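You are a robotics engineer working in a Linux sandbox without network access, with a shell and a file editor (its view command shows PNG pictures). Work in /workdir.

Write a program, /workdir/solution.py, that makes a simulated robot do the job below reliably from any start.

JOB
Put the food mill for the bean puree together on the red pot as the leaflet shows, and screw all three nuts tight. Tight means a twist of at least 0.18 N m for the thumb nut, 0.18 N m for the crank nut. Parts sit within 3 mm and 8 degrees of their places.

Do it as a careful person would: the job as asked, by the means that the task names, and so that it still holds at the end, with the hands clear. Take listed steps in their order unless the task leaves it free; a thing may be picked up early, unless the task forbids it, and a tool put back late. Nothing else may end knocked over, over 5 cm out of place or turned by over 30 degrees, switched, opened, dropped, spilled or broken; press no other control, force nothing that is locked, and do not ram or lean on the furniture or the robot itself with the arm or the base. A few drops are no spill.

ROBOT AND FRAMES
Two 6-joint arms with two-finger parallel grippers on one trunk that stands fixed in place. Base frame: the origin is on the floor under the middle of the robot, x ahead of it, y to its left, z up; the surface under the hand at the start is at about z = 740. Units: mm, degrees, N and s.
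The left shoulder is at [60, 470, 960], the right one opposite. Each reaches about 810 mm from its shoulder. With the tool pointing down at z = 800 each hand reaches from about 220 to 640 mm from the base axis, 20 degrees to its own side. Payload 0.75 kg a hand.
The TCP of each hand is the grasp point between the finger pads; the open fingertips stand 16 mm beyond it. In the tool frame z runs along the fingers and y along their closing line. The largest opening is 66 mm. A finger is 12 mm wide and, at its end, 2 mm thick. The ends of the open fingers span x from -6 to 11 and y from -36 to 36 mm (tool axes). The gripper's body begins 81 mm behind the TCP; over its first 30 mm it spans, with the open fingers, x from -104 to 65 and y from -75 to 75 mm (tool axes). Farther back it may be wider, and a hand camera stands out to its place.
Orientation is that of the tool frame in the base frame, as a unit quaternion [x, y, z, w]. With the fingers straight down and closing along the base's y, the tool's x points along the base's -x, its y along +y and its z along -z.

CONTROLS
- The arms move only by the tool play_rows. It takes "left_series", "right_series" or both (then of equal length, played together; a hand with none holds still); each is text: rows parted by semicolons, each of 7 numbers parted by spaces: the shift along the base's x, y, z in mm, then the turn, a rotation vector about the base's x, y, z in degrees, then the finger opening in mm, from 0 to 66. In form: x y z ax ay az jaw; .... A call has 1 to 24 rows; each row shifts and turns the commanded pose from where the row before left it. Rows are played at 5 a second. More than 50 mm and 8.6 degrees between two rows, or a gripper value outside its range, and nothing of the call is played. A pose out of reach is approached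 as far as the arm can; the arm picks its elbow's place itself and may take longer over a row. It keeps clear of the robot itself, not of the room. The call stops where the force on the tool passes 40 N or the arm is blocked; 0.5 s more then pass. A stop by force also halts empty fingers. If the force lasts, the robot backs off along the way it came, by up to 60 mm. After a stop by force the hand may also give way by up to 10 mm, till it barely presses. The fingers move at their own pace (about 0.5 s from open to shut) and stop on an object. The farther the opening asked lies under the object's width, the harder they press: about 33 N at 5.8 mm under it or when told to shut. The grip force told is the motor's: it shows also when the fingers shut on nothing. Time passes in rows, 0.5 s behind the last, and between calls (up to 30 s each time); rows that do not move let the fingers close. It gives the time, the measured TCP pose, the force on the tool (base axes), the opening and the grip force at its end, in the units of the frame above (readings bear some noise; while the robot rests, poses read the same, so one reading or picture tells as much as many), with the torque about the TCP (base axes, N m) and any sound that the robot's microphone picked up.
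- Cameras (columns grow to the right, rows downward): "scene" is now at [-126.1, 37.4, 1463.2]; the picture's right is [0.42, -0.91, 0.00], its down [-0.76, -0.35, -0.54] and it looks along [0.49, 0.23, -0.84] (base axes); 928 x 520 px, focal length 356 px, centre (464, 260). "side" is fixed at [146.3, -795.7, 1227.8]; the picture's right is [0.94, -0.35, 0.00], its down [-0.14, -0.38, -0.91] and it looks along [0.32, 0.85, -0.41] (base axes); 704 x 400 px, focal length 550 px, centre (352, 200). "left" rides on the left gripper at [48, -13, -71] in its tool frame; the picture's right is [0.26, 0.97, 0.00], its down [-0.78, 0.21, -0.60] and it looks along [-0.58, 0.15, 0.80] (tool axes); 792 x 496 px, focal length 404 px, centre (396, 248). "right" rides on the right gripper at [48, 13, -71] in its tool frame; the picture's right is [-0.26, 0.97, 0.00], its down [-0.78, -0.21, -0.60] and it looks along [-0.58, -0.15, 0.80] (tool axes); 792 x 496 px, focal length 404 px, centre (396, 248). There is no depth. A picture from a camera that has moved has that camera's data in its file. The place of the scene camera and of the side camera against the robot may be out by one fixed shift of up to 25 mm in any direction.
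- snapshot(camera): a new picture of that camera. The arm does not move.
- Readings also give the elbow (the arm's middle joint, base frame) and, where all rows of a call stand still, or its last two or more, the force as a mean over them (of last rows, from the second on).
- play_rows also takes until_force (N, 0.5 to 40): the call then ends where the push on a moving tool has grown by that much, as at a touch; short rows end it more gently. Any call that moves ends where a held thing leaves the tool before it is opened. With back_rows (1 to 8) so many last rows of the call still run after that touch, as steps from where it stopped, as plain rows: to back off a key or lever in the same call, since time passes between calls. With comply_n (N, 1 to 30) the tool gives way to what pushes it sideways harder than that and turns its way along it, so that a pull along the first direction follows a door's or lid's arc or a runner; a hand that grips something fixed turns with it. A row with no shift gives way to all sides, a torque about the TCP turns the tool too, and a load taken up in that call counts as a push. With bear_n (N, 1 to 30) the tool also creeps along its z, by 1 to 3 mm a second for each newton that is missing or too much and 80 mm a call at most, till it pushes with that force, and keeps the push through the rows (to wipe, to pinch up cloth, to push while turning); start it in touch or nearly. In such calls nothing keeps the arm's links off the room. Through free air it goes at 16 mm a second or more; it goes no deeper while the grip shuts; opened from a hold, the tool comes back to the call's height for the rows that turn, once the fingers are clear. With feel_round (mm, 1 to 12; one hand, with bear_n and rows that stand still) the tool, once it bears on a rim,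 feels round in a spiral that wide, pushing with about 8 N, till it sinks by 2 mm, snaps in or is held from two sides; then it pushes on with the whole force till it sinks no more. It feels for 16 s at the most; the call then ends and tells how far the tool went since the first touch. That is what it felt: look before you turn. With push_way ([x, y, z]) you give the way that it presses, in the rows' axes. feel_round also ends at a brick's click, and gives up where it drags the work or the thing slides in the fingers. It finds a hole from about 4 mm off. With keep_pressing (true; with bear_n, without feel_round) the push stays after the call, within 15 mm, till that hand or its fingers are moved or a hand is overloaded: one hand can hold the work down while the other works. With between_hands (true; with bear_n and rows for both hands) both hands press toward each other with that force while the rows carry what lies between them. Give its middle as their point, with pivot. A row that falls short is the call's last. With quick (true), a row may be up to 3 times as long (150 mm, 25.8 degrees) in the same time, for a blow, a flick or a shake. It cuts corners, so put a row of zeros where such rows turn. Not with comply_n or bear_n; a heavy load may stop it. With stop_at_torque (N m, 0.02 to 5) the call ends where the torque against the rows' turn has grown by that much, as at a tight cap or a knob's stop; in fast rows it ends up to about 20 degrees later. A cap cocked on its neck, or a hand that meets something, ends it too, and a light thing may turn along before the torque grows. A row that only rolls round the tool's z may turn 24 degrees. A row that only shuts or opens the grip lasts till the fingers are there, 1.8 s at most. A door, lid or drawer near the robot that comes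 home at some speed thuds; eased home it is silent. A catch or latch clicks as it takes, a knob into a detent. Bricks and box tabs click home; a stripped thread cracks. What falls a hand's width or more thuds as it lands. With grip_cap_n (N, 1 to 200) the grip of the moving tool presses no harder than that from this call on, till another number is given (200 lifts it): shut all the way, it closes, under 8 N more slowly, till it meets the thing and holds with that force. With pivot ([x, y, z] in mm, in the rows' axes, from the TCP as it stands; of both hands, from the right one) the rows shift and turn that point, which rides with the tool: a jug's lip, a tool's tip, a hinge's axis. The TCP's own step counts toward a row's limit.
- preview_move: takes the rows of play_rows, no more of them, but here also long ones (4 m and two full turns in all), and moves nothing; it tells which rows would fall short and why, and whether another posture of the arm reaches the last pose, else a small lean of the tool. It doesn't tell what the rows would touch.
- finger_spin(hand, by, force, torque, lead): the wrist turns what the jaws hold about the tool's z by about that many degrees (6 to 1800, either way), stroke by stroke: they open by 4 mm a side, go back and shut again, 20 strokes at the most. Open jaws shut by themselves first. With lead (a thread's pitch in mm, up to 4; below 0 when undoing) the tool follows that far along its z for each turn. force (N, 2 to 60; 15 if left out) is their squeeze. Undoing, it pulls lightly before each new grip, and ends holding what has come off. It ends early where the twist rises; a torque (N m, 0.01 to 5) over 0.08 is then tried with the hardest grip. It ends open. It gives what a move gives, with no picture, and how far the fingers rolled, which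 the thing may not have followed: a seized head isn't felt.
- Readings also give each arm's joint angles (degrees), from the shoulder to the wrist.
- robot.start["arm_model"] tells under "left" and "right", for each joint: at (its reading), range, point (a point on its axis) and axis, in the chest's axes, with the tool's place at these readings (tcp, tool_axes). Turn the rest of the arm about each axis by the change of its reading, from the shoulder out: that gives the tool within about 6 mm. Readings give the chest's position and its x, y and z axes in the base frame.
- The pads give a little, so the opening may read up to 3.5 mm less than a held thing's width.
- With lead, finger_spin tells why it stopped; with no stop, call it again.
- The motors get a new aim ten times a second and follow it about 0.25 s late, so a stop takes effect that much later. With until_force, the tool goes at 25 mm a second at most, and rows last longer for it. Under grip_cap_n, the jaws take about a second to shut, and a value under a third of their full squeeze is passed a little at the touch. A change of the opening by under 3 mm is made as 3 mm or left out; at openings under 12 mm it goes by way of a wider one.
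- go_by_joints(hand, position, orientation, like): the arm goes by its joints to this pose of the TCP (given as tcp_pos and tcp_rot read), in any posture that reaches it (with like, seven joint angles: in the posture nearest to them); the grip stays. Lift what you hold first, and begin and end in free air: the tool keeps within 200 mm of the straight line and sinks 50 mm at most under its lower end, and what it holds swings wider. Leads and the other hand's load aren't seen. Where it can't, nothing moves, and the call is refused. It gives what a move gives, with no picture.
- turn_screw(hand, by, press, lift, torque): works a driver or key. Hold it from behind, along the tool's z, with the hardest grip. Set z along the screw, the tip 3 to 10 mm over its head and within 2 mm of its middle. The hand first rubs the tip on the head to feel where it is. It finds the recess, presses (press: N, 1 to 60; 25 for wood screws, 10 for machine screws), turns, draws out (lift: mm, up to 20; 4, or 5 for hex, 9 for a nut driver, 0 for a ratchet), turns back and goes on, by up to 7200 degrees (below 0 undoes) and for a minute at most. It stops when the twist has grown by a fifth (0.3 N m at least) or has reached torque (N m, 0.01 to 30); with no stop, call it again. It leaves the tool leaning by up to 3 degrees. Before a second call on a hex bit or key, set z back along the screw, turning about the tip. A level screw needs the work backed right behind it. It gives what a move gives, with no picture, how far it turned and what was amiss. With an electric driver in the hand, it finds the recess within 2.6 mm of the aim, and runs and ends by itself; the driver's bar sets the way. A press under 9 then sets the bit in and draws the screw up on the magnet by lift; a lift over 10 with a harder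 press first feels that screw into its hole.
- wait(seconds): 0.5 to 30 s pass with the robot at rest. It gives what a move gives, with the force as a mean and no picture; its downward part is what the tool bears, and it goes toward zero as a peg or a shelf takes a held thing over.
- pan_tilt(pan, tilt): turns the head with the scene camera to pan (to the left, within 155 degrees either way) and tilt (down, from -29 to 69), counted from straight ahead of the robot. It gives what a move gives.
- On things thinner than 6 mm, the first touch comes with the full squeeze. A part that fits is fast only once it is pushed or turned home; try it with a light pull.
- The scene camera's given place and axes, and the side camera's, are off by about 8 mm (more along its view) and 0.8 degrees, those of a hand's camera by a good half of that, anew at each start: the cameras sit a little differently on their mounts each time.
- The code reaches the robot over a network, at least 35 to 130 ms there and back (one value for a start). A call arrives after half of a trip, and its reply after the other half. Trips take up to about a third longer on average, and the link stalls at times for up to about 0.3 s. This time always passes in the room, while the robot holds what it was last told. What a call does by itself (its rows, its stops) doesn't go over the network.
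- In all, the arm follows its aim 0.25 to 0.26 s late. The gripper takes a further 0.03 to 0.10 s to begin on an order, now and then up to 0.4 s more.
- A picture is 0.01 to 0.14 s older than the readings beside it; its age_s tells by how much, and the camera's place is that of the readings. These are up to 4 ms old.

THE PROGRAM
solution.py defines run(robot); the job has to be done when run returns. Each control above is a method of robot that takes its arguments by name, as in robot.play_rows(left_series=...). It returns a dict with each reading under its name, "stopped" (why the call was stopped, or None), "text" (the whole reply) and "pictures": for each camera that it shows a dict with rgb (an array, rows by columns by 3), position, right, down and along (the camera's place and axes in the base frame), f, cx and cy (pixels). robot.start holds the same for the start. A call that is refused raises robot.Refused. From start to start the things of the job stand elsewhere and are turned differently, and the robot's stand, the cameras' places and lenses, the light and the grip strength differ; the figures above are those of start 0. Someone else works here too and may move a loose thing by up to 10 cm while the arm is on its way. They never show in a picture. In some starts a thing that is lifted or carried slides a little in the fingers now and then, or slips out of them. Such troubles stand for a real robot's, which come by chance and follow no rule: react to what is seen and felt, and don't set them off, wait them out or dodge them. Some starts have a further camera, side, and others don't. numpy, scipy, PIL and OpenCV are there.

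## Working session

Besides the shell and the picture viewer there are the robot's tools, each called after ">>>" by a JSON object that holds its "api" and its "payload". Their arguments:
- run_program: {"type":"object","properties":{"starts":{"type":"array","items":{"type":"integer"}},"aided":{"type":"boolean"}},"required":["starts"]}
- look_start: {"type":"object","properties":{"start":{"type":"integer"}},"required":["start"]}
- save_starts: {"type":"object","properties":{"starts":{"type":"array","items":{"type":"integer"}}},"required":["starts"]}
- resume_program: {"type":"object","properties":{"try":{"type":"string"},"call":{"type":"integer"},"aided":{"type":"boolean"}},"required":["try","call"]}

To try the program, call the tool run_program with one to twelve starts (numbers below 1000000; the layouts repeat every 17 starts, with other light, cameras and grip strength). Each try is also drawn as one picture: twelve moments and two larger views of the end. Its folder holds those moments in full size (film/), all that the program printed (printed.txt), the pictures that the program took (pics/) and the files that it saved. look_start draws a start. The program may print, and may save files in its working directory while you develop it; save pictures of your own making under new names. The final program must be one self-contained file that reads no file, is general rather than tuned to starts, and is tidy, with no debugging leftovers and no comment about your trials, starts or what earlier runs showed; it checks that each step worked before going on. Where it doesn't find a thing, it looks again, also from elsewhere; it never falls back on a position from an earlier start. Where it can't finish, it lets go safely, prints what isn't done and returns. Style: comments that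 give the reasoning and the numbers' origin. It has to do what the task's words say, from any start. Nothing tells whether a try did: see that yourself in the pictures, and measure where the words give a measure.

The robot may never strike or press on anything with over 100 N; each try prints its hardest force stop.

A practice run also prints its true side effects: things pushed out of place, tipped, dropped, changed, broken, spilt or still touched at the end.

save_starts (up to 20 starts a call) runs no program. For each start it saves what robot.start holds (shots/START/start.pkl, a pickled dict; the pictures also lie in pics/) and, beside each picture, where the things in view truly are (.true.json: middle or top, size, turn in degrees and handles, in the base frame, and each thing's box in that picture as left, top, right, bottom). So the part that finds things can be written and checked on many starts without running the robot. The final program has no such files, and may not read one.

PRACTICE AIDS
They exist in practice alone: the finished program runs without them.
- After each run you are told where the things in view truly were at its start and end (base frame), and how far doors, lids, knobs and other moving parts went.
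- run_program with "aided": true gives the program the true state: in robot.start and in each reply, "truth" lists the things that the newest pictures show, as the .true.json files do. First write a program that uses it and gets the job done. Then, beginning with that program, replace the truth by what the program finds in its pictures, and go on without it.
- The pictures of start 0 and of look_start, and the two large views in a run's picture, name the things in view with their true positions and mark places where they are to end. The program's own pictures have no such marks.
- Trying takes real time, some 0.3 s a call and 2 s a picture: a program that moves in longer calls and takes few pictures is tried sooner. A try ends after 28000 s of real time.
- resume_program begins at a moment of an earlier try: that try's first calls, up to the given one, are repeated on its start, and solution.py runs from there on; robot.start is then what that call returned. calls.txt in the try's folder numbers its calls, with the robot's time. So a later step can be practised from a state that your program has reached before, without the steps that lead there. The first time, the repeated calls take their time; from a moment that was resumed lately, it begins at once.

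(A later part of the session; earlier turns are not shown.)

```bash
cd /workdir && cat src/j_mill.py
```

```text
# ----------------------------------------------------------------------------------------
# Bringing each part into the left hand. Only that hand can stand upright over the mill, so
# what it can't take upright is first put down nearer to it, by either hand.
# ----------------------------------------------------------------------------------------

# From the left shoulder in plan view, how far away a part should stand at most to be taken in
# each way.
FARTHEST = {UPRIGHT: 565, TILTED: 680, RIGHT_HAND: np.inf}


class Fetching(Workbench):
    def spots(self, room, thing, arm, way):
        """Free places on the table for this arm to put the thing, each with a cost, best first.
        The left arm keeps off the strip that the right one needs for handing over."""
        places = grid(*WORK_AREA, 14.).reshape(-1, 3) + self.world.table * UP
        left, right, far = (np.hypot(*(places - point)[:, :2].T) for point in (
            self.left.chain.shoulder, self.right.chain.shoulder, thing.place))
        rings, radius = room.rings, 60 if thing.part in (SIEVE, PADDLE) else 15
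        gap = (np.hypot(places[:, :1] - rings[:, 0], places[:, 1:2] - rings[:, 1])
               - rings[:, 3]).min(1) - radius
        cost = np.maximum(50 - gap, 0) / 2 + np.maximum(left - FARTHEST[way] + 40, 0) / 8
        if arm is self.right:
            own, cost = right, cost + np.maximum(right - 540, 0) / 12 + far / 300
        else:
            own, cost = left, cost + np.maximum(800 - right, 0) / 12 + far / 80
        cost += np.maximum(280 - own, 0) / 4
        free = (gap > 10) & (own > 200) & (own < 725)
        free &= left < FARTHEST[way] + 45 * (arm is self.left)
        return [(cost[i], places[i]) for i in np.argsort(cost)
                if free[i] and self.on_table([(*places[i, :2], 0, radius, 0)])]

    def plan_move(self, thing, options, without=(), reserved=(), seat=None):
        """The arm, the grasp and the new pose for putting the thing off the `reserved` rings.
        The first of the `options` that works is used: an arm, and how the thing is taken next."""
        room = self.room(thing, *without)
        later = self.room(thing, *without, reserved=reserved, spare=3.)
        for arm, way in options:
            def suits(there):
                return (self.on_table(bodies_at(thing.part, there))
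                        and later.gap_round(thing.part, there) > 10
                        and can_take(later, way, thing.part, there, seat))

            carry = plan_carry(room, arm.hand, thing.part, thing.T,
                               self.spots(later, thing, arm, way), suits)
            if carry:
                return (arm, *carry)
        return None

    def plan(self, thing, seat, *without):
        """The same for a part that is due; the pose is None if it can go straight to its seat."""
        if thing.rise is None:                  # the hand goes where it went to lay it there
            without, seat = self.mill, None
        room = self.room(thing, *without)
        grasp = fitting_grasp(room, thing.part, thing.T, seat)
        if grasp:
            return self.left, grasp, None
        options = [(self.left, UPRIGHT), (self.right, UPRIGHT)]
        if not can_take(room, TILTED, thing.part, thing.T):
            options.append((self.right, TILTED))
        # Farther out still, the hand tilts so much that it can only bring the part a bit nearer.
        options += [(arm, way) for arm, way in ((self.left, TILTED), (self.right, RIGHT_HAND))
                    if norm((thing.place - arm.chain.shoulder)[:2]) > FARTHEST[TILTED]]
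        return self.plan_move(thing, options, without, seat=seat)

    def take(self, thing, planner, plan):
        """Have a close look at the thing and plan anew. Then take it, and put it down again if
        the plan says so."""
        arm, grasp, _ = plan
        looking = Grasp(grasp.grip, grasp.yaw, min(grasp.tilt, 28))    # more straightens the wrist
        thing = self.inspect(arm, thing, thing.T @ looking.G)
        plan = thing and planner(thing)
        note('plan', thing and thing.part.name, plan and (plan[0].hand, plan[1].yaw, plan[1].tilt, plan[1].lean, plan[2] is not None and plan[2][:2, 3].round()))
        if plan and plan[0] is arm and self.pick(arm, thing, plan[1]) and plan[2] is not None:
            self.set_down(arm, plan[2])

    def clear_away(self, thing, reserved):
        """Put the thing somewhere off the reserved rings. Tells False if there is no way."""
        def planner(thing):
            options = [(arm, way) for way in FARTHEST for arm in (self.left, self.right)]
            return self.plan_move(thing, options, reserved=reserved)

        note('blocker', thing.part.name)
        plan = planner(thing)
        if plan:
            self.take(thing, planner, plan)
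        return plan is not None

    def movable(self, without):
        """The other loose parts, the nearest first."""
        return sorted((thing for thing in self.standing if thing is not without
                       and thing.part.grips and thing not in self.mill),
                      key=lambda thing: norm(thing.place - without.place))

    def rake(self, bar):
        """Near the platform the hand has no room to straddle the bar. Reach behind it with both
        fingers, tilted away from the platform, and draw it out. Tells False if there is no way."""
        arm, side = self.left, np.sign(bar.T[0, 1])
        out = side * bar.T[:3, 1] * np.clip(PLATFORM[0] + 100 - bar.place[0], 25, 80)
        swept = np.vstack([bodies_at(BAR, shifted(bar.T, share * out)) for share in (.3, .7, 1)])
        for other in self.movable(bar):
            if gap_between(bodies_at(other.part, other.T), swept) < 10:
                return self.clear_away(other, swept + (0, 0, 0, 30, 0))
        behind, room = Grip((0, -side * 29, 3), Arm.OPEN, spare=0), self.room(bar)
        costs = {grasp: grasp.cost + room.cost('left', bar.T @ grasp.G, Arm.OPEN) for grasp in (
            Grasp(behind, yaw + skew, tilt) for yaw in (90, 270) for skew in (0, 6, -6)
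            for tilt in (15, 25, 35, -15, -25, -35))}
        grasp = min(costs, key=costs.get)
        note('plan', 'rake', out, grasp.yaw, grasp.tilt, costs[grasp])
        if costs[grasp] == np.inf or room.gap_round(BAR, shifted(bar.T, out)) < 5:
            return False
        if self.inspect(arm, bar, bar.T @ grasp.G) is bar and self.reach_round(arm, bar, grasp):
            start, gap = arm.tool, out / norm(out) * 8      # between the fingers and the bar
            arm.glide(shifted(start, out + gap), PAD, speed=4., touching=True)
            arm.glide(shifted(start, out + 3 * UP), PAD, touching=True)
            self.world.assume(bar, shifted(bar.T, out), NUDGED)
        self.withdraw(arm, Arm.OPEN)
        return True

    def make_room(self, thing, seat):
        """Move the loose part that is in the way of taking the thing or of handing it over;
        if no single one is, the nearest."""
        others = self.movable(thing)
        for other in others:
            plan = self.plan(thing, seat, other)
            if plan:
                places = [thing.place] + ([] if plan[2] is None else [plan[2][:3, 3]])
                if self.clear_away(other, [(x, y, 0, 100, 0) for x, y, _ in places]):
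                    return
        if thing.part is BAR and thing.place[0] < PLATFORM[0] + 90 and self.rake(thing):
            return
        for other in others:
            if (norm(other.place - thing.place) < 160
                    and self.clear_away(other, [(*thing.place[:2], 0, 160, 0)])):
                return
        raise Trouble('no way is found to take up the %s' % thing.part.name)

    def fetch(self, part, seat):
        """Get the part into the left hand, upright and turned so that it can go on the seat."""
        for _ in range(10):
            thing = self.require(part)
            plan = self.plan(thing, seat)
            if plan:
                self.take(thing, lambda thing: self.plan(thing, seat), plan)
            else:
                self.make_room(thing, seat)
            if self.held['left']:
                return
        raise Trouble('the %s could not be taken up' % part.name)


# ----------------------------------------------------------------------------------------
# Laying the parts on their seats.
# ----------------------------------------------------------------------------------------

# For each part: what centres it, the height above its seat where it is clear of everything
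# below, and the heights where it can catch on an edge. All follow from the parts' sizes.
FITS = {BOWL: (POT, 59, [12]), SIEVE: (BOWL, 98, [8]), PADDLE: (SIEVE, 95, [15.8]),
        BUSH: (PADDLE, 75, [61, 52.5]), BAR: (BOWL, 33, [22, 10]),
        THUMB_NUT: (BOWL, 23, [12]), CRANK: (PADDLE, 22, [15, 7.5]),
        CRANK_NUT: (PADDLE, 38, [12.5])}
ON_THREAD = {THUMB_NUT: 6.3, CRANK_NUT: 6.3}    # how high a nut rests before it is turned
COVERS = {PADDLE: SIEVE, BAR: BUSH}
SWIVEL = {BAR: .3, CRANK: 2.}   # degrees of turning to and fro for each mm of rubbing round

TOUCHED = (1.2, 1.2, .3, .5, .5, 1.5)           # the parts have 1 to 3 mm of play
PUSHED = (3, 3, .3, .5, .5, 4)
JUST_FITTED = (1.5, 1.5, 1.5, 1.5, 1.5, 2)


class Assembly(Fetching):
    def in_mill(self, part):
        return [thing for thing in self.mill if thing.part is part]

    def next_seat(self, part):
        """The pose that the part is to take, in the frame of the part that centres it."""
        rise = UP * (SEAT[part] - SEAT.get(FITS[part][0], 0))
        if part is THUMB_NUT:
            taken = [inv(self.in_mill(BOWL)[0].T) @ nut.T for nut in self.in_mill(THUMB_NUT)]
            return pose(rise + (-STUD if taken and taken[0][0, 3] > 0 else STUD, 0, 0))
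        if part is PADDLE:
            along = crank_side(self.world, self.in_mill(BOWL)[0].T)
            return upright(rise, along - yaw_of(self.in_mill(SIEVE)[0].T))
        return pose(rise)

    def on_carrier(self, part, seat):
        return self.in_mill(FITS[part][0])[0].T @ seat

    def measure_mill(self, view, sigma=None):
        """Measure the mill's parts. After a touch, `sigma` says how far the pot and the bowl may
        have gone; the rest rides on the bowl."""
        covered = [COVERS.get(thing.part) for thing in self.mill]
        answers, moved = [], np.eye(4)
        for thing in self.mill:
            before = thing.T
            if sigma:
                self.world.assume(thing, righted(moved @ thing.T),
                                  sigma if thing.part in (POT, BOWL) else TOUCHED)
            if thing.part not in covered:
                answers.append(self.measure(view, thing))
            if thing.part is BOWL:
                moved = thing.T @ inv(before)
        note('seen', answers)
        if False in answers and True not in answers:
            raise Trouble('the %s is not where it was' % self.mill[-1].part.name)

    def view_mill(self, sigma):
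        """Measure the mill from above, with the fingers open and empty. Tells the picture."""
        arm = self.left
        middle = self.mill[0].place + UP * max(SEAT.get(self.mill[-1].part, 0), 60)
        self.travel(arm, self.viewpoint(arm, level(arm.tool), middle, 260))
        view = self.look(arm)
        self.measure_mill(view, sigma)
        return view

    def goal(self, part, seat, height, aside=(0, 0, 0), swivel=0.):
        """The tool's pose that holds the part so high above its seat."""
        T = self.on_carrier(part, seat) @ upright(UP * height, swivel)
        return shifted(T, aside) @ inv(self.held['left'].T)

    def offset(self, part, seat):
        """Where the held part is in the frame of its seat."""
        return change_between(self.on_carrier(part, seat), self.left.tool @ self.held['left'].T)

    def approach(self, part, rolls):
        """Bring the held part to just above its close fit, and tell the seat."""
        arm, held, clear = self.left, self.held['left'], FITS[part][1]
        _, T = best_turn(self.room(), part, self.on_carrier(part, self.next_seat(part)), held.T,
                         arm.width + 14, rolls)
        seat = inv(self.on_carrier(part, np.eye(4))) @ T
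        # From a little behind, the camera sees past the held part to its seat.
        behind = self.goal(part, seat, 0)[:3, 0] * (12 + min(part.bodies[0, 3], 60))
        self.travel(arm, self.overhead(arm, self.goal(part, seat, clear + 20, behind)), speed=30.)
        self.sight(PUSHED if part is BOWL else None)
        arm.glide(within_reach(arm.chain, self.goal(part, seat, clear + 12)), held.place, speed=12.)
        self.sight()
        arm.settle(within_reach(arm.chain, self.goal(part, seat, clear + 12)), held.place, 1.5, 2)
        return seat

    def sight(self, sigma=None):
        """One picture shows both the held part and the mill, whatever the arm's errors are."""
        view = self.look(self.left)
        self.check_grip(self.left, view)
        self.measure_mill(view, sigma)

    def line_up(self, part, seat, sigma):
        arm, held, height = self.left, self.held['left'], FITS[part][2][0] + 5
        arm.glide(self.goal(part, seat, height), held.place, speed=8.)
        self.sight(sigma)
        arm.settle(self.goal(part, seat, height), held.place, within=0.7, tries=3)
        note('lined up', self.offset(part, seat))

    def push(self, part, seat, height):
        """Aim the part at that height, and tell whether it gets within 3.5 mm of it. If it is
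        caught, rub it round in widening circles; the arm then presses with about 2 N a mm."""
        arm = self.left
        arm.glide(self.goal(part, seat, height), self.held['left'].place, speed=2.5, touching=True)
        for radius in (2., 3.5, None):
            note('pushed to', height, self.offset(part, seat))
            if self.offset(part, seat)[2] < max(height, 0) + 3.5:
                return True
            if radius:
                sizes = radius * np.minimum(np.r_[1:13, 0] / 4, 1)
                arm.follow([self.world.joints_for('left', self.goal(
                    part, seat, height, size * heading(60 * i),
                    size * SWIVEL.get(part, 0) * np.sin(0.8 * i))) for i, size in enumerate(sizes)],
                    2, touching=True)
        return False

    def insert(self, part, rolls=(-180, 180)):
        """Fetch the part and lower it on to its seat, or a nut on to its thread."""
        self.fetch(part, self.on_carrier(part, self.next_seat(part)))
        arm, seat, rest = self.left, self.approach(part, rolls), ON_THREAD.get(part, 0.)
        heights = [catch - 7 for catch in FITS[part][2] if catch - 7 > rest + 3] + [rest - 3]
        for attempt in range(4):
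            self.line_up(part, seat, TOUCHED if attempt else None)
            if all(self.push(part, seat, height) for height in heights):
                # The hand may have come down while the part slid up in the fingers.
                self.check_grip(arm, self.look(arm))
                offset = self.offset(part, seat)
                note('inserted', offset)
                if offset[2] < rest + 3.2 and norm(offset[3:5]) < 3.5:
                    return
        raise Trouble('the %s does not go on to its seat' % part.name)

    def admit(self, thing):
        """Count the thing as part of the mill if a look from above shows it on its seat. The
        limits are the job's 3 mm with 1 mm for measuring, and half of its 8 degrees."""
        part = thing.part
        if not self.confirm(self.view_mill(TOUCHED), thing, ASKEW):
            note('not seen on its seat', part.name)
            return False
        D = inv(self.on_carrier(part, self.next_seat(part))) @ thing.T
        note('placed', part.name, D[:3, 3], lean_of(D), wrap(yaw_of(D), part.period or 1e-3))
        if (norm(D[:2, 3]) > 4 or D[2, 3] > ON_THREAD.get(part, 0) + 4 or lean_of(D) > 4
                or abs(wrap(yaw_of(D), part.period or 1e-3)) > 8):
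            return False
        thing.rise = None if part in ON_THREAD else SEAT[part]
        self.mill.append(thing)
        return True

    def put_on(self, part):
        self.insert(part)
        if not self.admit(self.let_go(self.left, JUST_FITTED, None)):
            raise Trouble('the %s is not seen lying on its seat' % part.name)
```

```bash
cd /workdir && cat src/k_nuts.py src/l_pot.py src/m_job.py dev/hooks.py
```

```text
# ----------------------------------------------------------------------------------------
# Screwing the nuts on.
# ----------------------------------------------------------------------------------------

STROKE = (-166., 166.)          # the wrist rolls 175 degrees either way
LET_GO = 50.                    # an opening that clears the nut, and the knob beside it
THREAD = 6 * 360.               # a nut goes down by 6 mm, at a pitch of 1 mm
# The job asks for 0.18 N m. A reading scatters by 0.04, so the mean of two has to be 3.5 sigma
# above that, or the mean of five 2 sigma.
TIGHT, TIGHT_ENOUGH = 0.28, 0.22


class Screwing(Assembly):
    def __init__(self, robot):
        super().__init__(robot)
        self.tight = []                         # the nuts that are done
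        self.turned, self.drags = 0., []        # of the nut at hand: its turn, the wrist's friction
        self.fork = None                        # the right hand's pose while it holds the crank

    def height_of(self, nut):
        """How far the nut still is above what it is to clamp."""
        return nut.place[2] - self.world.table - SEAT[nut.part]

    def round_nut(self, nut, above=0.):
        """The tool's pose with the wrist's axis on the nut and the pads on its upper 12.5 mm."""
        tips = self.world.table + SEAT[nut.part] + nut.part.height - 12.5 + above
        tips += np.clip(self.height_of(nut), 0, ON_THREAD[nut.part])
        T = level(self.left.tool)
        return shifted(T, np.r_[nut.place[:2], tips] - carried(T, (0, 0, FINGERTIP)))

    def regrip(self, nut, roll):
        """Open, roll back, set the wrist's axis on the nut and shut."""
        arm, tips = self.left, (0, 0, FINGERTIP)
        arm.grip(LET_GO)
        self.steady_crank()
        arm.roll(roll)
        self.drags.append(abs(arm.twist))
        self.world.assume(nut, righted(nut.T), (4, 4, 1.5, .3, .3, 1))
        if not self.confirm(self.look(arm), nut, NUDGED):
            raise Trouble('the %s is not seen on its thread' % nut.part.name)
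        T = self.round_nut(nut)
        for _ in range(4):
            error = arm.error(T, tips)
            if norm(error[:2]) > 1.6 or abs(error[2]) > 2.5:
                arm.glide(T, tips, rest=2)
        arm.grip(0)
        note('regrip: nut up', self.height_of(nut), nut.place[:2], 'err', arm.error(T, tips)[:5], 'w', arm.width, 'drag', self.drags[-1])
        if not nut.part.grips[0].agrees(arm.width):
            raise Trouble('the %s is not between the fingers' % nut.part.name)

    def tighten(self, last_roll):
        """Turn on in steps of 3.5 degrees, each of which adds about 0.07 N m once the nut bears
        and nothing yields. Tells whether it got tight; weak fingers slip short of the aim."""
        arm, twists, drag = self.left, [0.], float(np.median(self.drags))
        while arm.rolled < last_roll and len(twists) < 26 and np.mean(twists[-2:]) < TIGHT:
            arm.roll(arm.rolled + 3.5)
            twists.append(arm.twist - drag)
        note('tighten', drag, np.array(twists))
        return np.mean(twists[-2:]) >= TIGHT or np.mean(twists[-5:]) > TIGHT_ENOUGH

    def screw(self, nut, rolls):
        """Run the nut, which the fingers hold, down stroke by stroke till the twist rises, then
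        tighten it. A twist that rises early comes from a finger that has met something."""
        arm = self.left
        for _ in range(int(1.7 * THREAD / (rolls[1] - rolls[0])) + 3):
            start = arm.rolled
            stopped = start < rolls[1] - 15 and arm.roll(rolls[1], 11., stop_at_torque=0.11)['stopped']
            self.turned += arm.rolled - start
            note('stroke', self.turned / 360, arm.twist, stopped and stopped[20:70])
            if stopped and (self.turned > .75 * THREAD or self.height_of(nut) < 2):
                self.regrip(nut, np.clip(arm.rolled - 40, rolls[0], rolls[1] - 90))
                if self.tighten(rolls[1]):
                    self.tight.append(nut)
                    arm.grip(LET_GO)
                    return
            self.regrip(nut, rolls[0])
        raise Trouble('the %s does not get tight' % nut.part.name)

    def hold_nut(self, part, rolls):
        """Have the fingers shut on a nut that is on its thread: the last one if that isn't
        tight yet, or else a new one."""
        arm, nut = self.left, self.mill[-1]
        if nut.part is part and nut not in self.tight:
            roll = np.mean(rolls)
            facing = upright((0, 0, 0), bearing(nut.place - arm.chain.shoulder) - roll) @ DOWN
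            self.travel(arm, self.overhead(arm, shifted(facing, nut.place)))
            arm.jaw = LET_GO
            for above in (25, 0):
                self.confirm(self.look(arm), nut, NUDGED)
                arm.glide(self.round_nut(nut, above))
            self.regrip(nut, rolls[0])
            return nut
        self.insert(part, (rolls[0], rolls[1] - 40))
        held, self.held['left'] = self.held['left'], None
        self.mill.append(self.stand(part, arm.tool @ held.T, JUST_FITTED, None))
        self.turned, self.drags = 0., []
        return self.mill[-1]

    def screw_thumb_nut(self):
        self.screw(self.hold_nut(THUMB_NUT, STROKE), STROKE)
        self.withdraw(self.left, LET_GO)
        self.view_mill(PUSHED)

    def square_bowl(self):
        """Screwing the thumb nuts may drag the bowl round on the pot. Turn it back by the bar's
        middle, where that puts no twist on the nuts."""
        arm, pot, bowl, bar = self.left, self.mill[0], self.mill[1], self.in_mill(BAR)[0]
        for _ in range(3):
            askew = wrap(yaw_of(bowl.T) - yaw_of(pot.T), 180)
            note('bowl askew', askew)
            grasp = fitting_grasp(Room(self.world, []), BAR, bar.T, None)
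            if abs(askew) < 2.5 or grasp is None or self.close_in(arm, bar, grasp) is None:
                return
            goal = arm.rolled + askew
            for _ in range(3):
                arm.roll(goal + (goal - arm.rolled) / 4, rate=2.)
            self.withdraw(arm, grasp.grip.opening)
            self.view_mill(PUSHED)

    # --- the crank nut: the shaft would turn with it, so the right hand holds the crank ---

    def hold_crank(self, G):
        """Slide the right hand's fingers round the knob, to the pose G in the crank's frame. They
        leave it 2 mm either side, so that they can't tilt the crank or pull at the mill."""
        arm, crank, T = self.right, Thing(CRANK), self.in_mill(CRANK)[0].T
        arm.jaw = LET_GO
        self.travel(arm, T @ G @ pose((0, 0, -110)), speed=30.)
        for distance in (45, 0):
            # This posture is new to the arm's model, so the knob is measured from here.
            self.fork, view = T @ G, self.look(arm)
            if not self.confirm(view, self.world.assume(crank, T, (5, 5, 5, .5, .5, 2)), NUDGED):
                raise Trouble('the crank is not seen by the right hand')
            note('knob', change_between(T, crank.T))
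            T, self.fork = crank.T, crank.T @ G
            arm.glide(self.fork @ pose((0, 0, -distance)), FORK)
            arm.settle(self.fork @ pose((0, 0, -distance)), FORK, within=1.5, tries=2)
        arm.grip(30)

    def steady_crank(self, within=4.):
        """The right wrist yields to the crank's push and sags with time: bring it back."""
        for _ in range(3):
            if self.fork is not None and norm(self.right.error(self.fork, FORK)[:3]) > within:
                note('fork off by', self.right.error(self.fork, FORK))
                self.right.glide(self.fork, FORK, speed=3.)

    def release_crank(self):
        arm = self.right
        arm.grip(LET_GO)
        arm.glide(arm.tool @ pose((0, 0, -90)), speed=10.)
        self.fork = None
        self.park(arm)
        arm.jaw = arm.OPEN

    def square_crank(self, G):
        """Lead the held crank by its knob till it lies along the bar, and let it go. The square's
        play leaves the paddle 7 degrees behind it, so the crank is set half as far ahead."""
        crank, bar = self.in_mill(CRANK)[0], self.in_mill(BAR)[0]
        for attempt in range(3):
            askew = wrap(yaw_of(crank.T) - yaw_of(bar.T), 180) - 3.5
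            note('crank askew', askew)
            if attempt and abs(askew) < 2.7:
                return
            if attempt:
                self.park(self.left)
                self.hold_crank(G)
            # The fingers have to cross their play, which is worth 1.5 degrees, before they push.
            turn = -askew - 1.5 * (np.sign(askew) if attempt else -1)
            self.fork = self.fork @ inv(G) @ upright((0, 0, 0), turn) @ G
            self.steady_crank(within=2.)
            self.release_crank()
            for thing in self.in_mill(PADDLE) + [crank]:
                self.world.assume(thing, thing.T @ upright((0, 0, 0), -askew), TOUCHED)
            self.confirm(self.view_mill(PUSHED), crank, (1.5, 1.5, .3, .5, .5, 8))

    def screw_crank_nut(self):
        crank = self.in_mill(CRANK)[0]
        cost, fork = fork_round_knob(self.room(crank, *self.in_mill(CRANK_NUT)), crank.T)
        note('fork', cost, fork[:3, 3], fork[:3, 2])
        if cost == np.inf:
            raise Trouble('the right hand does not reach the crank')
        # The long side of the left gripper's body has to keep 65 degrees off the right hand.
        away = wrap(bearing(crank.place - self.left.chain.shoulder) - bearing(-fork[:3, 2]))
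        rolls = max((STROKE[0], away - 65), (away + 65, STROKE[1]), key=np.diff)
        note('rolls', away, rolls)
        G = inv(crank.T) @ fork
        nut = self.hold_nut(CRANK_NUT, rolls)
        self.hold_crank(G)
        self.screw(nut, rolls)
        self.withdraw(self.left, LET_GO)
        self.square_crank(G)


# ----------------------------------------------------------------------------------------
# Drawing the pot to where the hands can work on it. It is too heavy to lift, so it slides.
# ----------------------------------------------------------------------------------------

def work_cost(world, T, spare):
    """How awkward a mill at T is to work on. The left hand must stand upright over both studs,
    and the right one must reach the knob from the crank's side. `spare` mm are left in hand."""
    left, right = (world.chains[hand].shoulder for hand in ('left', 'right'))
    along = crank_side(world, T)
    stud = max(norm((T[:3, 3] + side * STUD * heading(along) - left)[:2]) for side in (1, -1))
    to_right = right - T[:3, 3] - KNOB * heading(along)
    knob, aside = norm(to_right[:2]), abs(wrap(bearing(to_right) - along))
    if stud > 562 - spare or knob > 748 - spare or aside > 55 - spare / 2:
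        return np.inf
    return max(stud - 530, 0) / 6 + max(knob - 710, 0) / 8


def slide(A, B, count):
    """Poses on the way from A to B: the middle goes straight while the yaw turns evenly."""
    return [upright(A[:3, 3] + share * (B - A)[:3, 3],
                    yaw_of(A) + share * wrap(yaw_of(B) - yaw_of(A)))
            for share in np.linspace(0, 1, count + 1)[1:]]


class PotMoving(Screwing):
    IN_THE_WAY, SHUT_IN = 7., 6.                # costs, in which 30 mm of sliding count 1

    def hindrances(self, pot, site):
        """The rings that the pot sweeps on its way to the site and that the mill takes there,
        and what each other thing costs. It is in the way if the pot would meet it, and shut in
        if no hand could lift it from beside the mill."""
        swept = np.vstack([bodies_at(POT, T) for T in slide(pot.T, site, 4)])
        mill, costs = mill_at(self.world, site), {}
        for thing in self.standing:
            part, rings = thing.part, bodies_at(thing.part, thing.T)
            if part is LEAFLET:
                near = site is not pot.T and gap_between(rings, np.r_[swept, mill]) < 14
                costs[thing] = np.inf if near else 0.
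            elif part is not POT:
                beside = bodies_at(POT, site) if part is BOWL else mill     # the bowl goes first
                room = Room(self.world, self.loose(LEAFLET), [beside], spare=2.)
                gap = gap_between(rings, beside)
                costs[thing] = np.clip(40 - gap, 0, 45) / 15
                if site is not pot.T and gap_between(rings, swept) < 14:
                    costs[thing] = self.IN_THE_WAY
                elif gap < 8 or gap < 90 and not any(can_take(room, way, part, thing.T)
                                                     for way in (TILTED, RIGHT_HAND)):
                    costs[thing] = self.SHUT_IN
        return np.r_[swept, mill], costs

    def best_site(self, pot):
        """Where the pot had best stand: near, little turned, and with little to clear away."""
        sites = []
        for place in grid((280, 0), (620, 400), 12.).reshape(-1, 3) + self.world.table * UP:
            for turn in range(-75, 76, 15):
                T = upright(place, yaw_of(pot.T) + turn)
                cost = work_cost(self.world, T, 12) + norm(place - pot.place) / 30 + abs(turn) / 5
                if cost < np.inf and self.on_table([(*place[:2], 0, 84, 0)]):
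                    sites.append((cost, T))
        best, least = None, np.inf
        for cost, T in sorted(sites, key=lambda site: site[0]):
            if cost < least:
                cost += sum(self.hindrances(pot, T)[1].values())
            if cost < least and self.rim_grasp(pot, T, Room(self.world, self.loose(LEAFLET))):
                best, least = T, cost
        if best is None:
            raise Trouble('no place is found where both hands reach the pot')
        return best

    def rim_grasp(self, pot, site, room):
        """The pot trails the fingers, so they take the rim on the side that leads. The handles
        are at 0 and 180 degrees."""
        best, least = None, np.inf
        for around in (*range(30, 151, 15), *range(210, 331, 15)):
            for yaw in POT_RIM.yaws:
                grasp = Grasp(POT_RIM, yaw)
                grasp.G = upright((0, 0, 0), around) @ grasp.G
                astray = wrap(bearing((site - pot.T)[:3, 3]) - yaw_of(pot.T) - around - 90)
                cost = abs(astray) / 3 + sum(room.cost('left', T @ grasp.G, POT_RIM.opening)
                                             for T in (pot.T, *slide(pot.T, site, 2)))
                rolls = [self.left.chain.joints(T @ grasp.G)[5] for T in (pot.T, site)]
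                if cost < least and abs(rolls[1] - rolls[0]) < 150:
                    best, least = grasp, cost
        return best

    def drag(self, pot, site):
        arm, grasp = self.left, self.rim_grasp(pot, site, self.room(pot))
        if grasp is None:
            raise Trouble('no way is found to take hold of the pot')
        if self.close_in(arm, pot, grasp) is None:
            return
        G = inv(pot.T) @ arm.tool
        count = int(max(norm((site - pot.T)[:3, 3]) / 5, abs(yaw_of(inv(pot.T) @ site)))) + 1
        arm.follow([self.world.joints_for('left', T @ G) for T in slide(pot.T, site, count)], 2,
                   touching=True)
        arm.haul(site @ G, within=2.)
        note('dragged', arm.error(site @ G))
        self.world.assume(pot, righted(arm.tool @ inv(G)), (8, 8, .2, .1, .1, 8))
        self.withdraw(arm, POT_RIM.opening + 6)

    def place_pot(self):
        """Have the pot stand where the mill can be built on it, with room round it."""
        arm = self.left
        for _ in range(16):
            pot = self.require(POT)
            facing = upright((0, 0, 0), bearing(pot.place - arm.chain.shoulder)) @ DOWN
            pot = self.inspect(arm, pot, facing)
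            if pot is None:
                continue
            site = pot.T if work_cost(self.world, pot.T, 0) < np.inf else self.best_site(pot)
            reserved, costs = self.hindrances(pot, site)
            blockers = [thing for thing in costs if costs[thing] >= self.SHUT_IN]
            note('site', 'pot at', pot.place[:2], yaw_of(pot.T), 'to', site[:2, 3], yaw_of(site), [b.part.name for b in blockers])
            if any(self.clear_away(thing, reserved + (0, 0, 0, 15, 0)) for thing in blockers):
                continue
            if site is pot.T:
                self.mill = [pot]
                return
            if self.IN_THE_WAY in costs.values():
                raise Trouble('the way of the pot can not be cleared')
            self.drag(pot, site)
        raise Trouble('the pot could not be brought within reach')


# ----------------------------------------------------------------------------------------
# The job.
# ----------------------------------------------------------------------------------------

LEAFLET_ORDER = (POT, BOWL, SIEVE, PADDLE, BUSH, BAR, THUMB_NUT, THUMB_NUT, CRANK, CRANK_NUT)
MOST_TRIES = 6                                  # for one step


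class Job(PotMoving):
    def done(self):
        """How many of the leaflet's steps are done."""
        return sum(thing.part not in ON_THREAD or thing in self.tight for thing in self.mill)

    def do_step(self, part):
        if part is POT:
            self.place_pot()
        elif part is THUMB_NUT:
            self.screw_thumb_nut()
        elif part is CRANK_NUT:
            self.screw_crank_nut()
        else:
            if part is CRANK:
                self.square_bowl()
            self.put_on(part)

    def free_hands(self):
        """Put back what is still held, and bring both hands clear of everything."""
        for arm in (self.left, self.right):
            arm.take_over(arm.play([np.zeros(6)] * 2))
            if self.held[arm.hand] and arm.width > 1.5:
                self.rise(arm)
                self.set_down(arm, self.taken_from, by_sight=False)
            self.held[arm.hand] = None
            if arm is self.right and self.fork is not None:
                self.release_crank()
            self.withdraw(arm, arm.jaw or arm.width + 18)
            self.park(arm)

    def take_stock(self, part):
        """After a mishap with this part, find out how things stand now."""
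        if len(self.mill) > self.done():        # a nut has to show that it is still on its thread
            self.mill.pop()
        self.survey()
        if self.mill and part in self.missing():               # it may have slipped on to its seat
            self.stand(part, self.on_carrier(part, self.next_seat(part)), JUST_FITTED, None)
        in_mill = [thing for thing in self.loose(part) if thing.rise is None]
        if in_mill:
            self.admit(in_mill[0])
        elif part is BOWL:                      # someone may have moved the empty pot
            self.mill = []

    def work(self):
        """Do step after step; after a mishap, take stock and try again."""
        mishaps, upset = [], False
        while self.done() < len(LEAFLET_ORDER) and mishaps.count(self.done()) < MOST_TRIES:
            step = self.done()
            try:
                if upset:
                    self.free_hands()
                    self.take_stock(LEAFLET_ORDER[step])
                else:
                    self.do_step(LEAFLET_ORDER[step])
                upset = False
                checkpoint(self, '%d_%d' % (self.done(), len(mishaps)))
            except (Trouble, self.robot.Refused) as trouble:
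                note('TROUBLE', trouble)
                print('Trouble with the %s: %s.' % (LEAFLET_ORDER[step].name, trouble))
                mishaps.append(step)
                upset = True


def run(robot):
    job = Job(robot)
    job.work()
    try:
        job.free_hands()
    except (Trouble, robot.Refused) as trouble:
        print('The hands may not be clear: %s.' % trouble)
    undone = [part.name for part in LEAFLET_ORDER[job.done():]]
    print('Not done: %s.' % ', '.join(undone) if undone else 'The mill is together and tight.')


# ======================= development hooks =======================
import pickle, os, time, sys
np.set_printoptions(suppress=True, linewidth=220, precision=2)
NAMES={'enamel pot':POT,'mill bowl':BOWL,'sieve disc':SIEVE,'mill paddle':PADDLE,'spacer bush':BUSH,'bridge bar':BAR,'crank':CRANK,'thumb nut':THUMB_NUT,'crank nut':CRANK_NUT}
DEV={'calls':0,'t':0,'truth':{},'n':0,'last':None}
class Proxy:
    def __init__(self,robot): self._r=robot; self.start=robot.start; self.Refused=robot.Refused
    def __getattr__(self,name):
        f=getattr(self._r,name)
        def call(**k):
            o=f(**k); DEV['calls']+=1; DEV['t']=o.get('t',DEV['t'])
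            if 'left_tcp_pos' in o: DEV['last']=o
            if 'left_tcp_pos' in o and name!='snapshot':
                with open('replies.txt','a') as g: print(DEV['calls'],name,'%.1f'%o['t'],*['%s %s'%(h[0].upper(),' '.join('%.2f'%x for x in [*o[h+'_tcp_pos'],*o[h+'_joint angles'],o[h+'_gripper_width'],o[h+'_grip_force'],*o[h+'_wrist_force'],*o[h+'_ft_torque']])) for h in ('left','right') if h+'_series' in k],file=g)
            if o.get('sound'): note('SOUND',o['sound'])
            if o.get('stopped') and 'torque' not in o['stopped']: note('STOPPED',o['stopped'])
            if o.get('truth'):
                DEV['truth']=o['truth']
                with open('truth.txt','a') as g:
                    for t in truths():
                        if t['name'] in NAMES: print(DEV['calls'],t['name'],t['centre'],'yaw',t['yaw'],'tilt',t['tilt'],t['foot_top_z'],file=g)
            return o
        return call
def note(*a):
    with open('notes.txt','a') as f: print('[%d %.0fs]'%(DEV['calls'],DEV['t']),*[np.round(x,2) if isinstance(x,(float,np.floating)) else x for x in a],file=f)
def truths():
    t=DEV['truth']; return t['things'] if isinstance(t,dict) else t
TRACE={'view':None,'items':[]}
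def flush_trace():
    v=TRACE['view']
    if v is not None and TRACE['items']:
        im=cv2.resize(TRACE['rgb'][...,::-1],None,fx=2,fy=2,interpolation=cv2.INTER_CUBIC)
        for k,(name,pix,good,sup,shown) in enumerate(TRACE['items']):
            for p in pix: cv2.circle(im,tuple(np.rint(((p+.5)*2-.5)*16).astype(int)),16,(0,255,0) if good else (255,0,255),-1,cv2.LINE_AA,4)
            cv2.putText(im,'%s %.2f %.2f'%(name,sup,shown),(8,28+26*k),0,.8,(0,200,0) if good else (255,0,255),2)
        cv2.imwrite('fit_%04d.jpg'%TRACE['call'],im,[cv2.IMWRITE_JPEG_QUALITY,70])
    TRACE['items']=[]
def trace(bench,view,thing,fit,good):
    if view is not TRACE['view']: flush_trace(); TRACE.update(view=view,rgb=view.rgb,call=DEV['calls'])
    T0=bench.world.seen_from(view,thing)
    o=Outline(view,thing.part.shape,fit.T,bench.covering(view,thing))
    TRACE['items'].append((thing.part.name+('*' if thing.hand else ''),o.pixels,good,fit.support,fit.shown))
    with open('fits.txt','a') as f: print(DEV['calls'],view.camera,thing.part.name,'held' if thing.hand else '','OK' if good else '--','sup %.2f shown %.2f'%(fit.support,fit.shown),change_between(T0,fit.T),file=f)
def _named():
    out={k:v for k,v in globals().items() if isinstance(v,Part) or (isinstance(v,type) and v.__module__==Part.__module__)}
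    for k,v in list(out.items()):
        if isinstance(v,Part):
            for i,g in enumerate(v.grips): out['%s.%d'%(k,i)]=g
    return out
def checkpoint(job,label,extra=None):
    flush_trace()
    ids={id(v):k for k,v in _named().items()}; ids[id(job.robot)]='robot'
    class P(pickle.Pickler):
        def persistent_id(s,o): return ids.get(id(o))
    with open('ck_%s.pkl'%label,'wb') as f: P(f).dump((job,DEV['calls'],extra))
    note('=== checkpoint',label,'call',DEV['calls'],'cpu %.0f'%time.process_time())
def restore(robot,path):
    names=_named(); names['robot']=robot
    class U(pickle.Unpickler):
        def persistent_load(s,k): return names[k]
    job,DEV['calls'],extra=U(open(path,'rb')).load()
    return job,extra
_run=globals().get('run')
def run(robot):
    robot=Proxy(robot)
    try: (globals().get('main') or _run)(robot)
    finally: flush_trace(); note('end cpu %.0f'%time.process_time())
```

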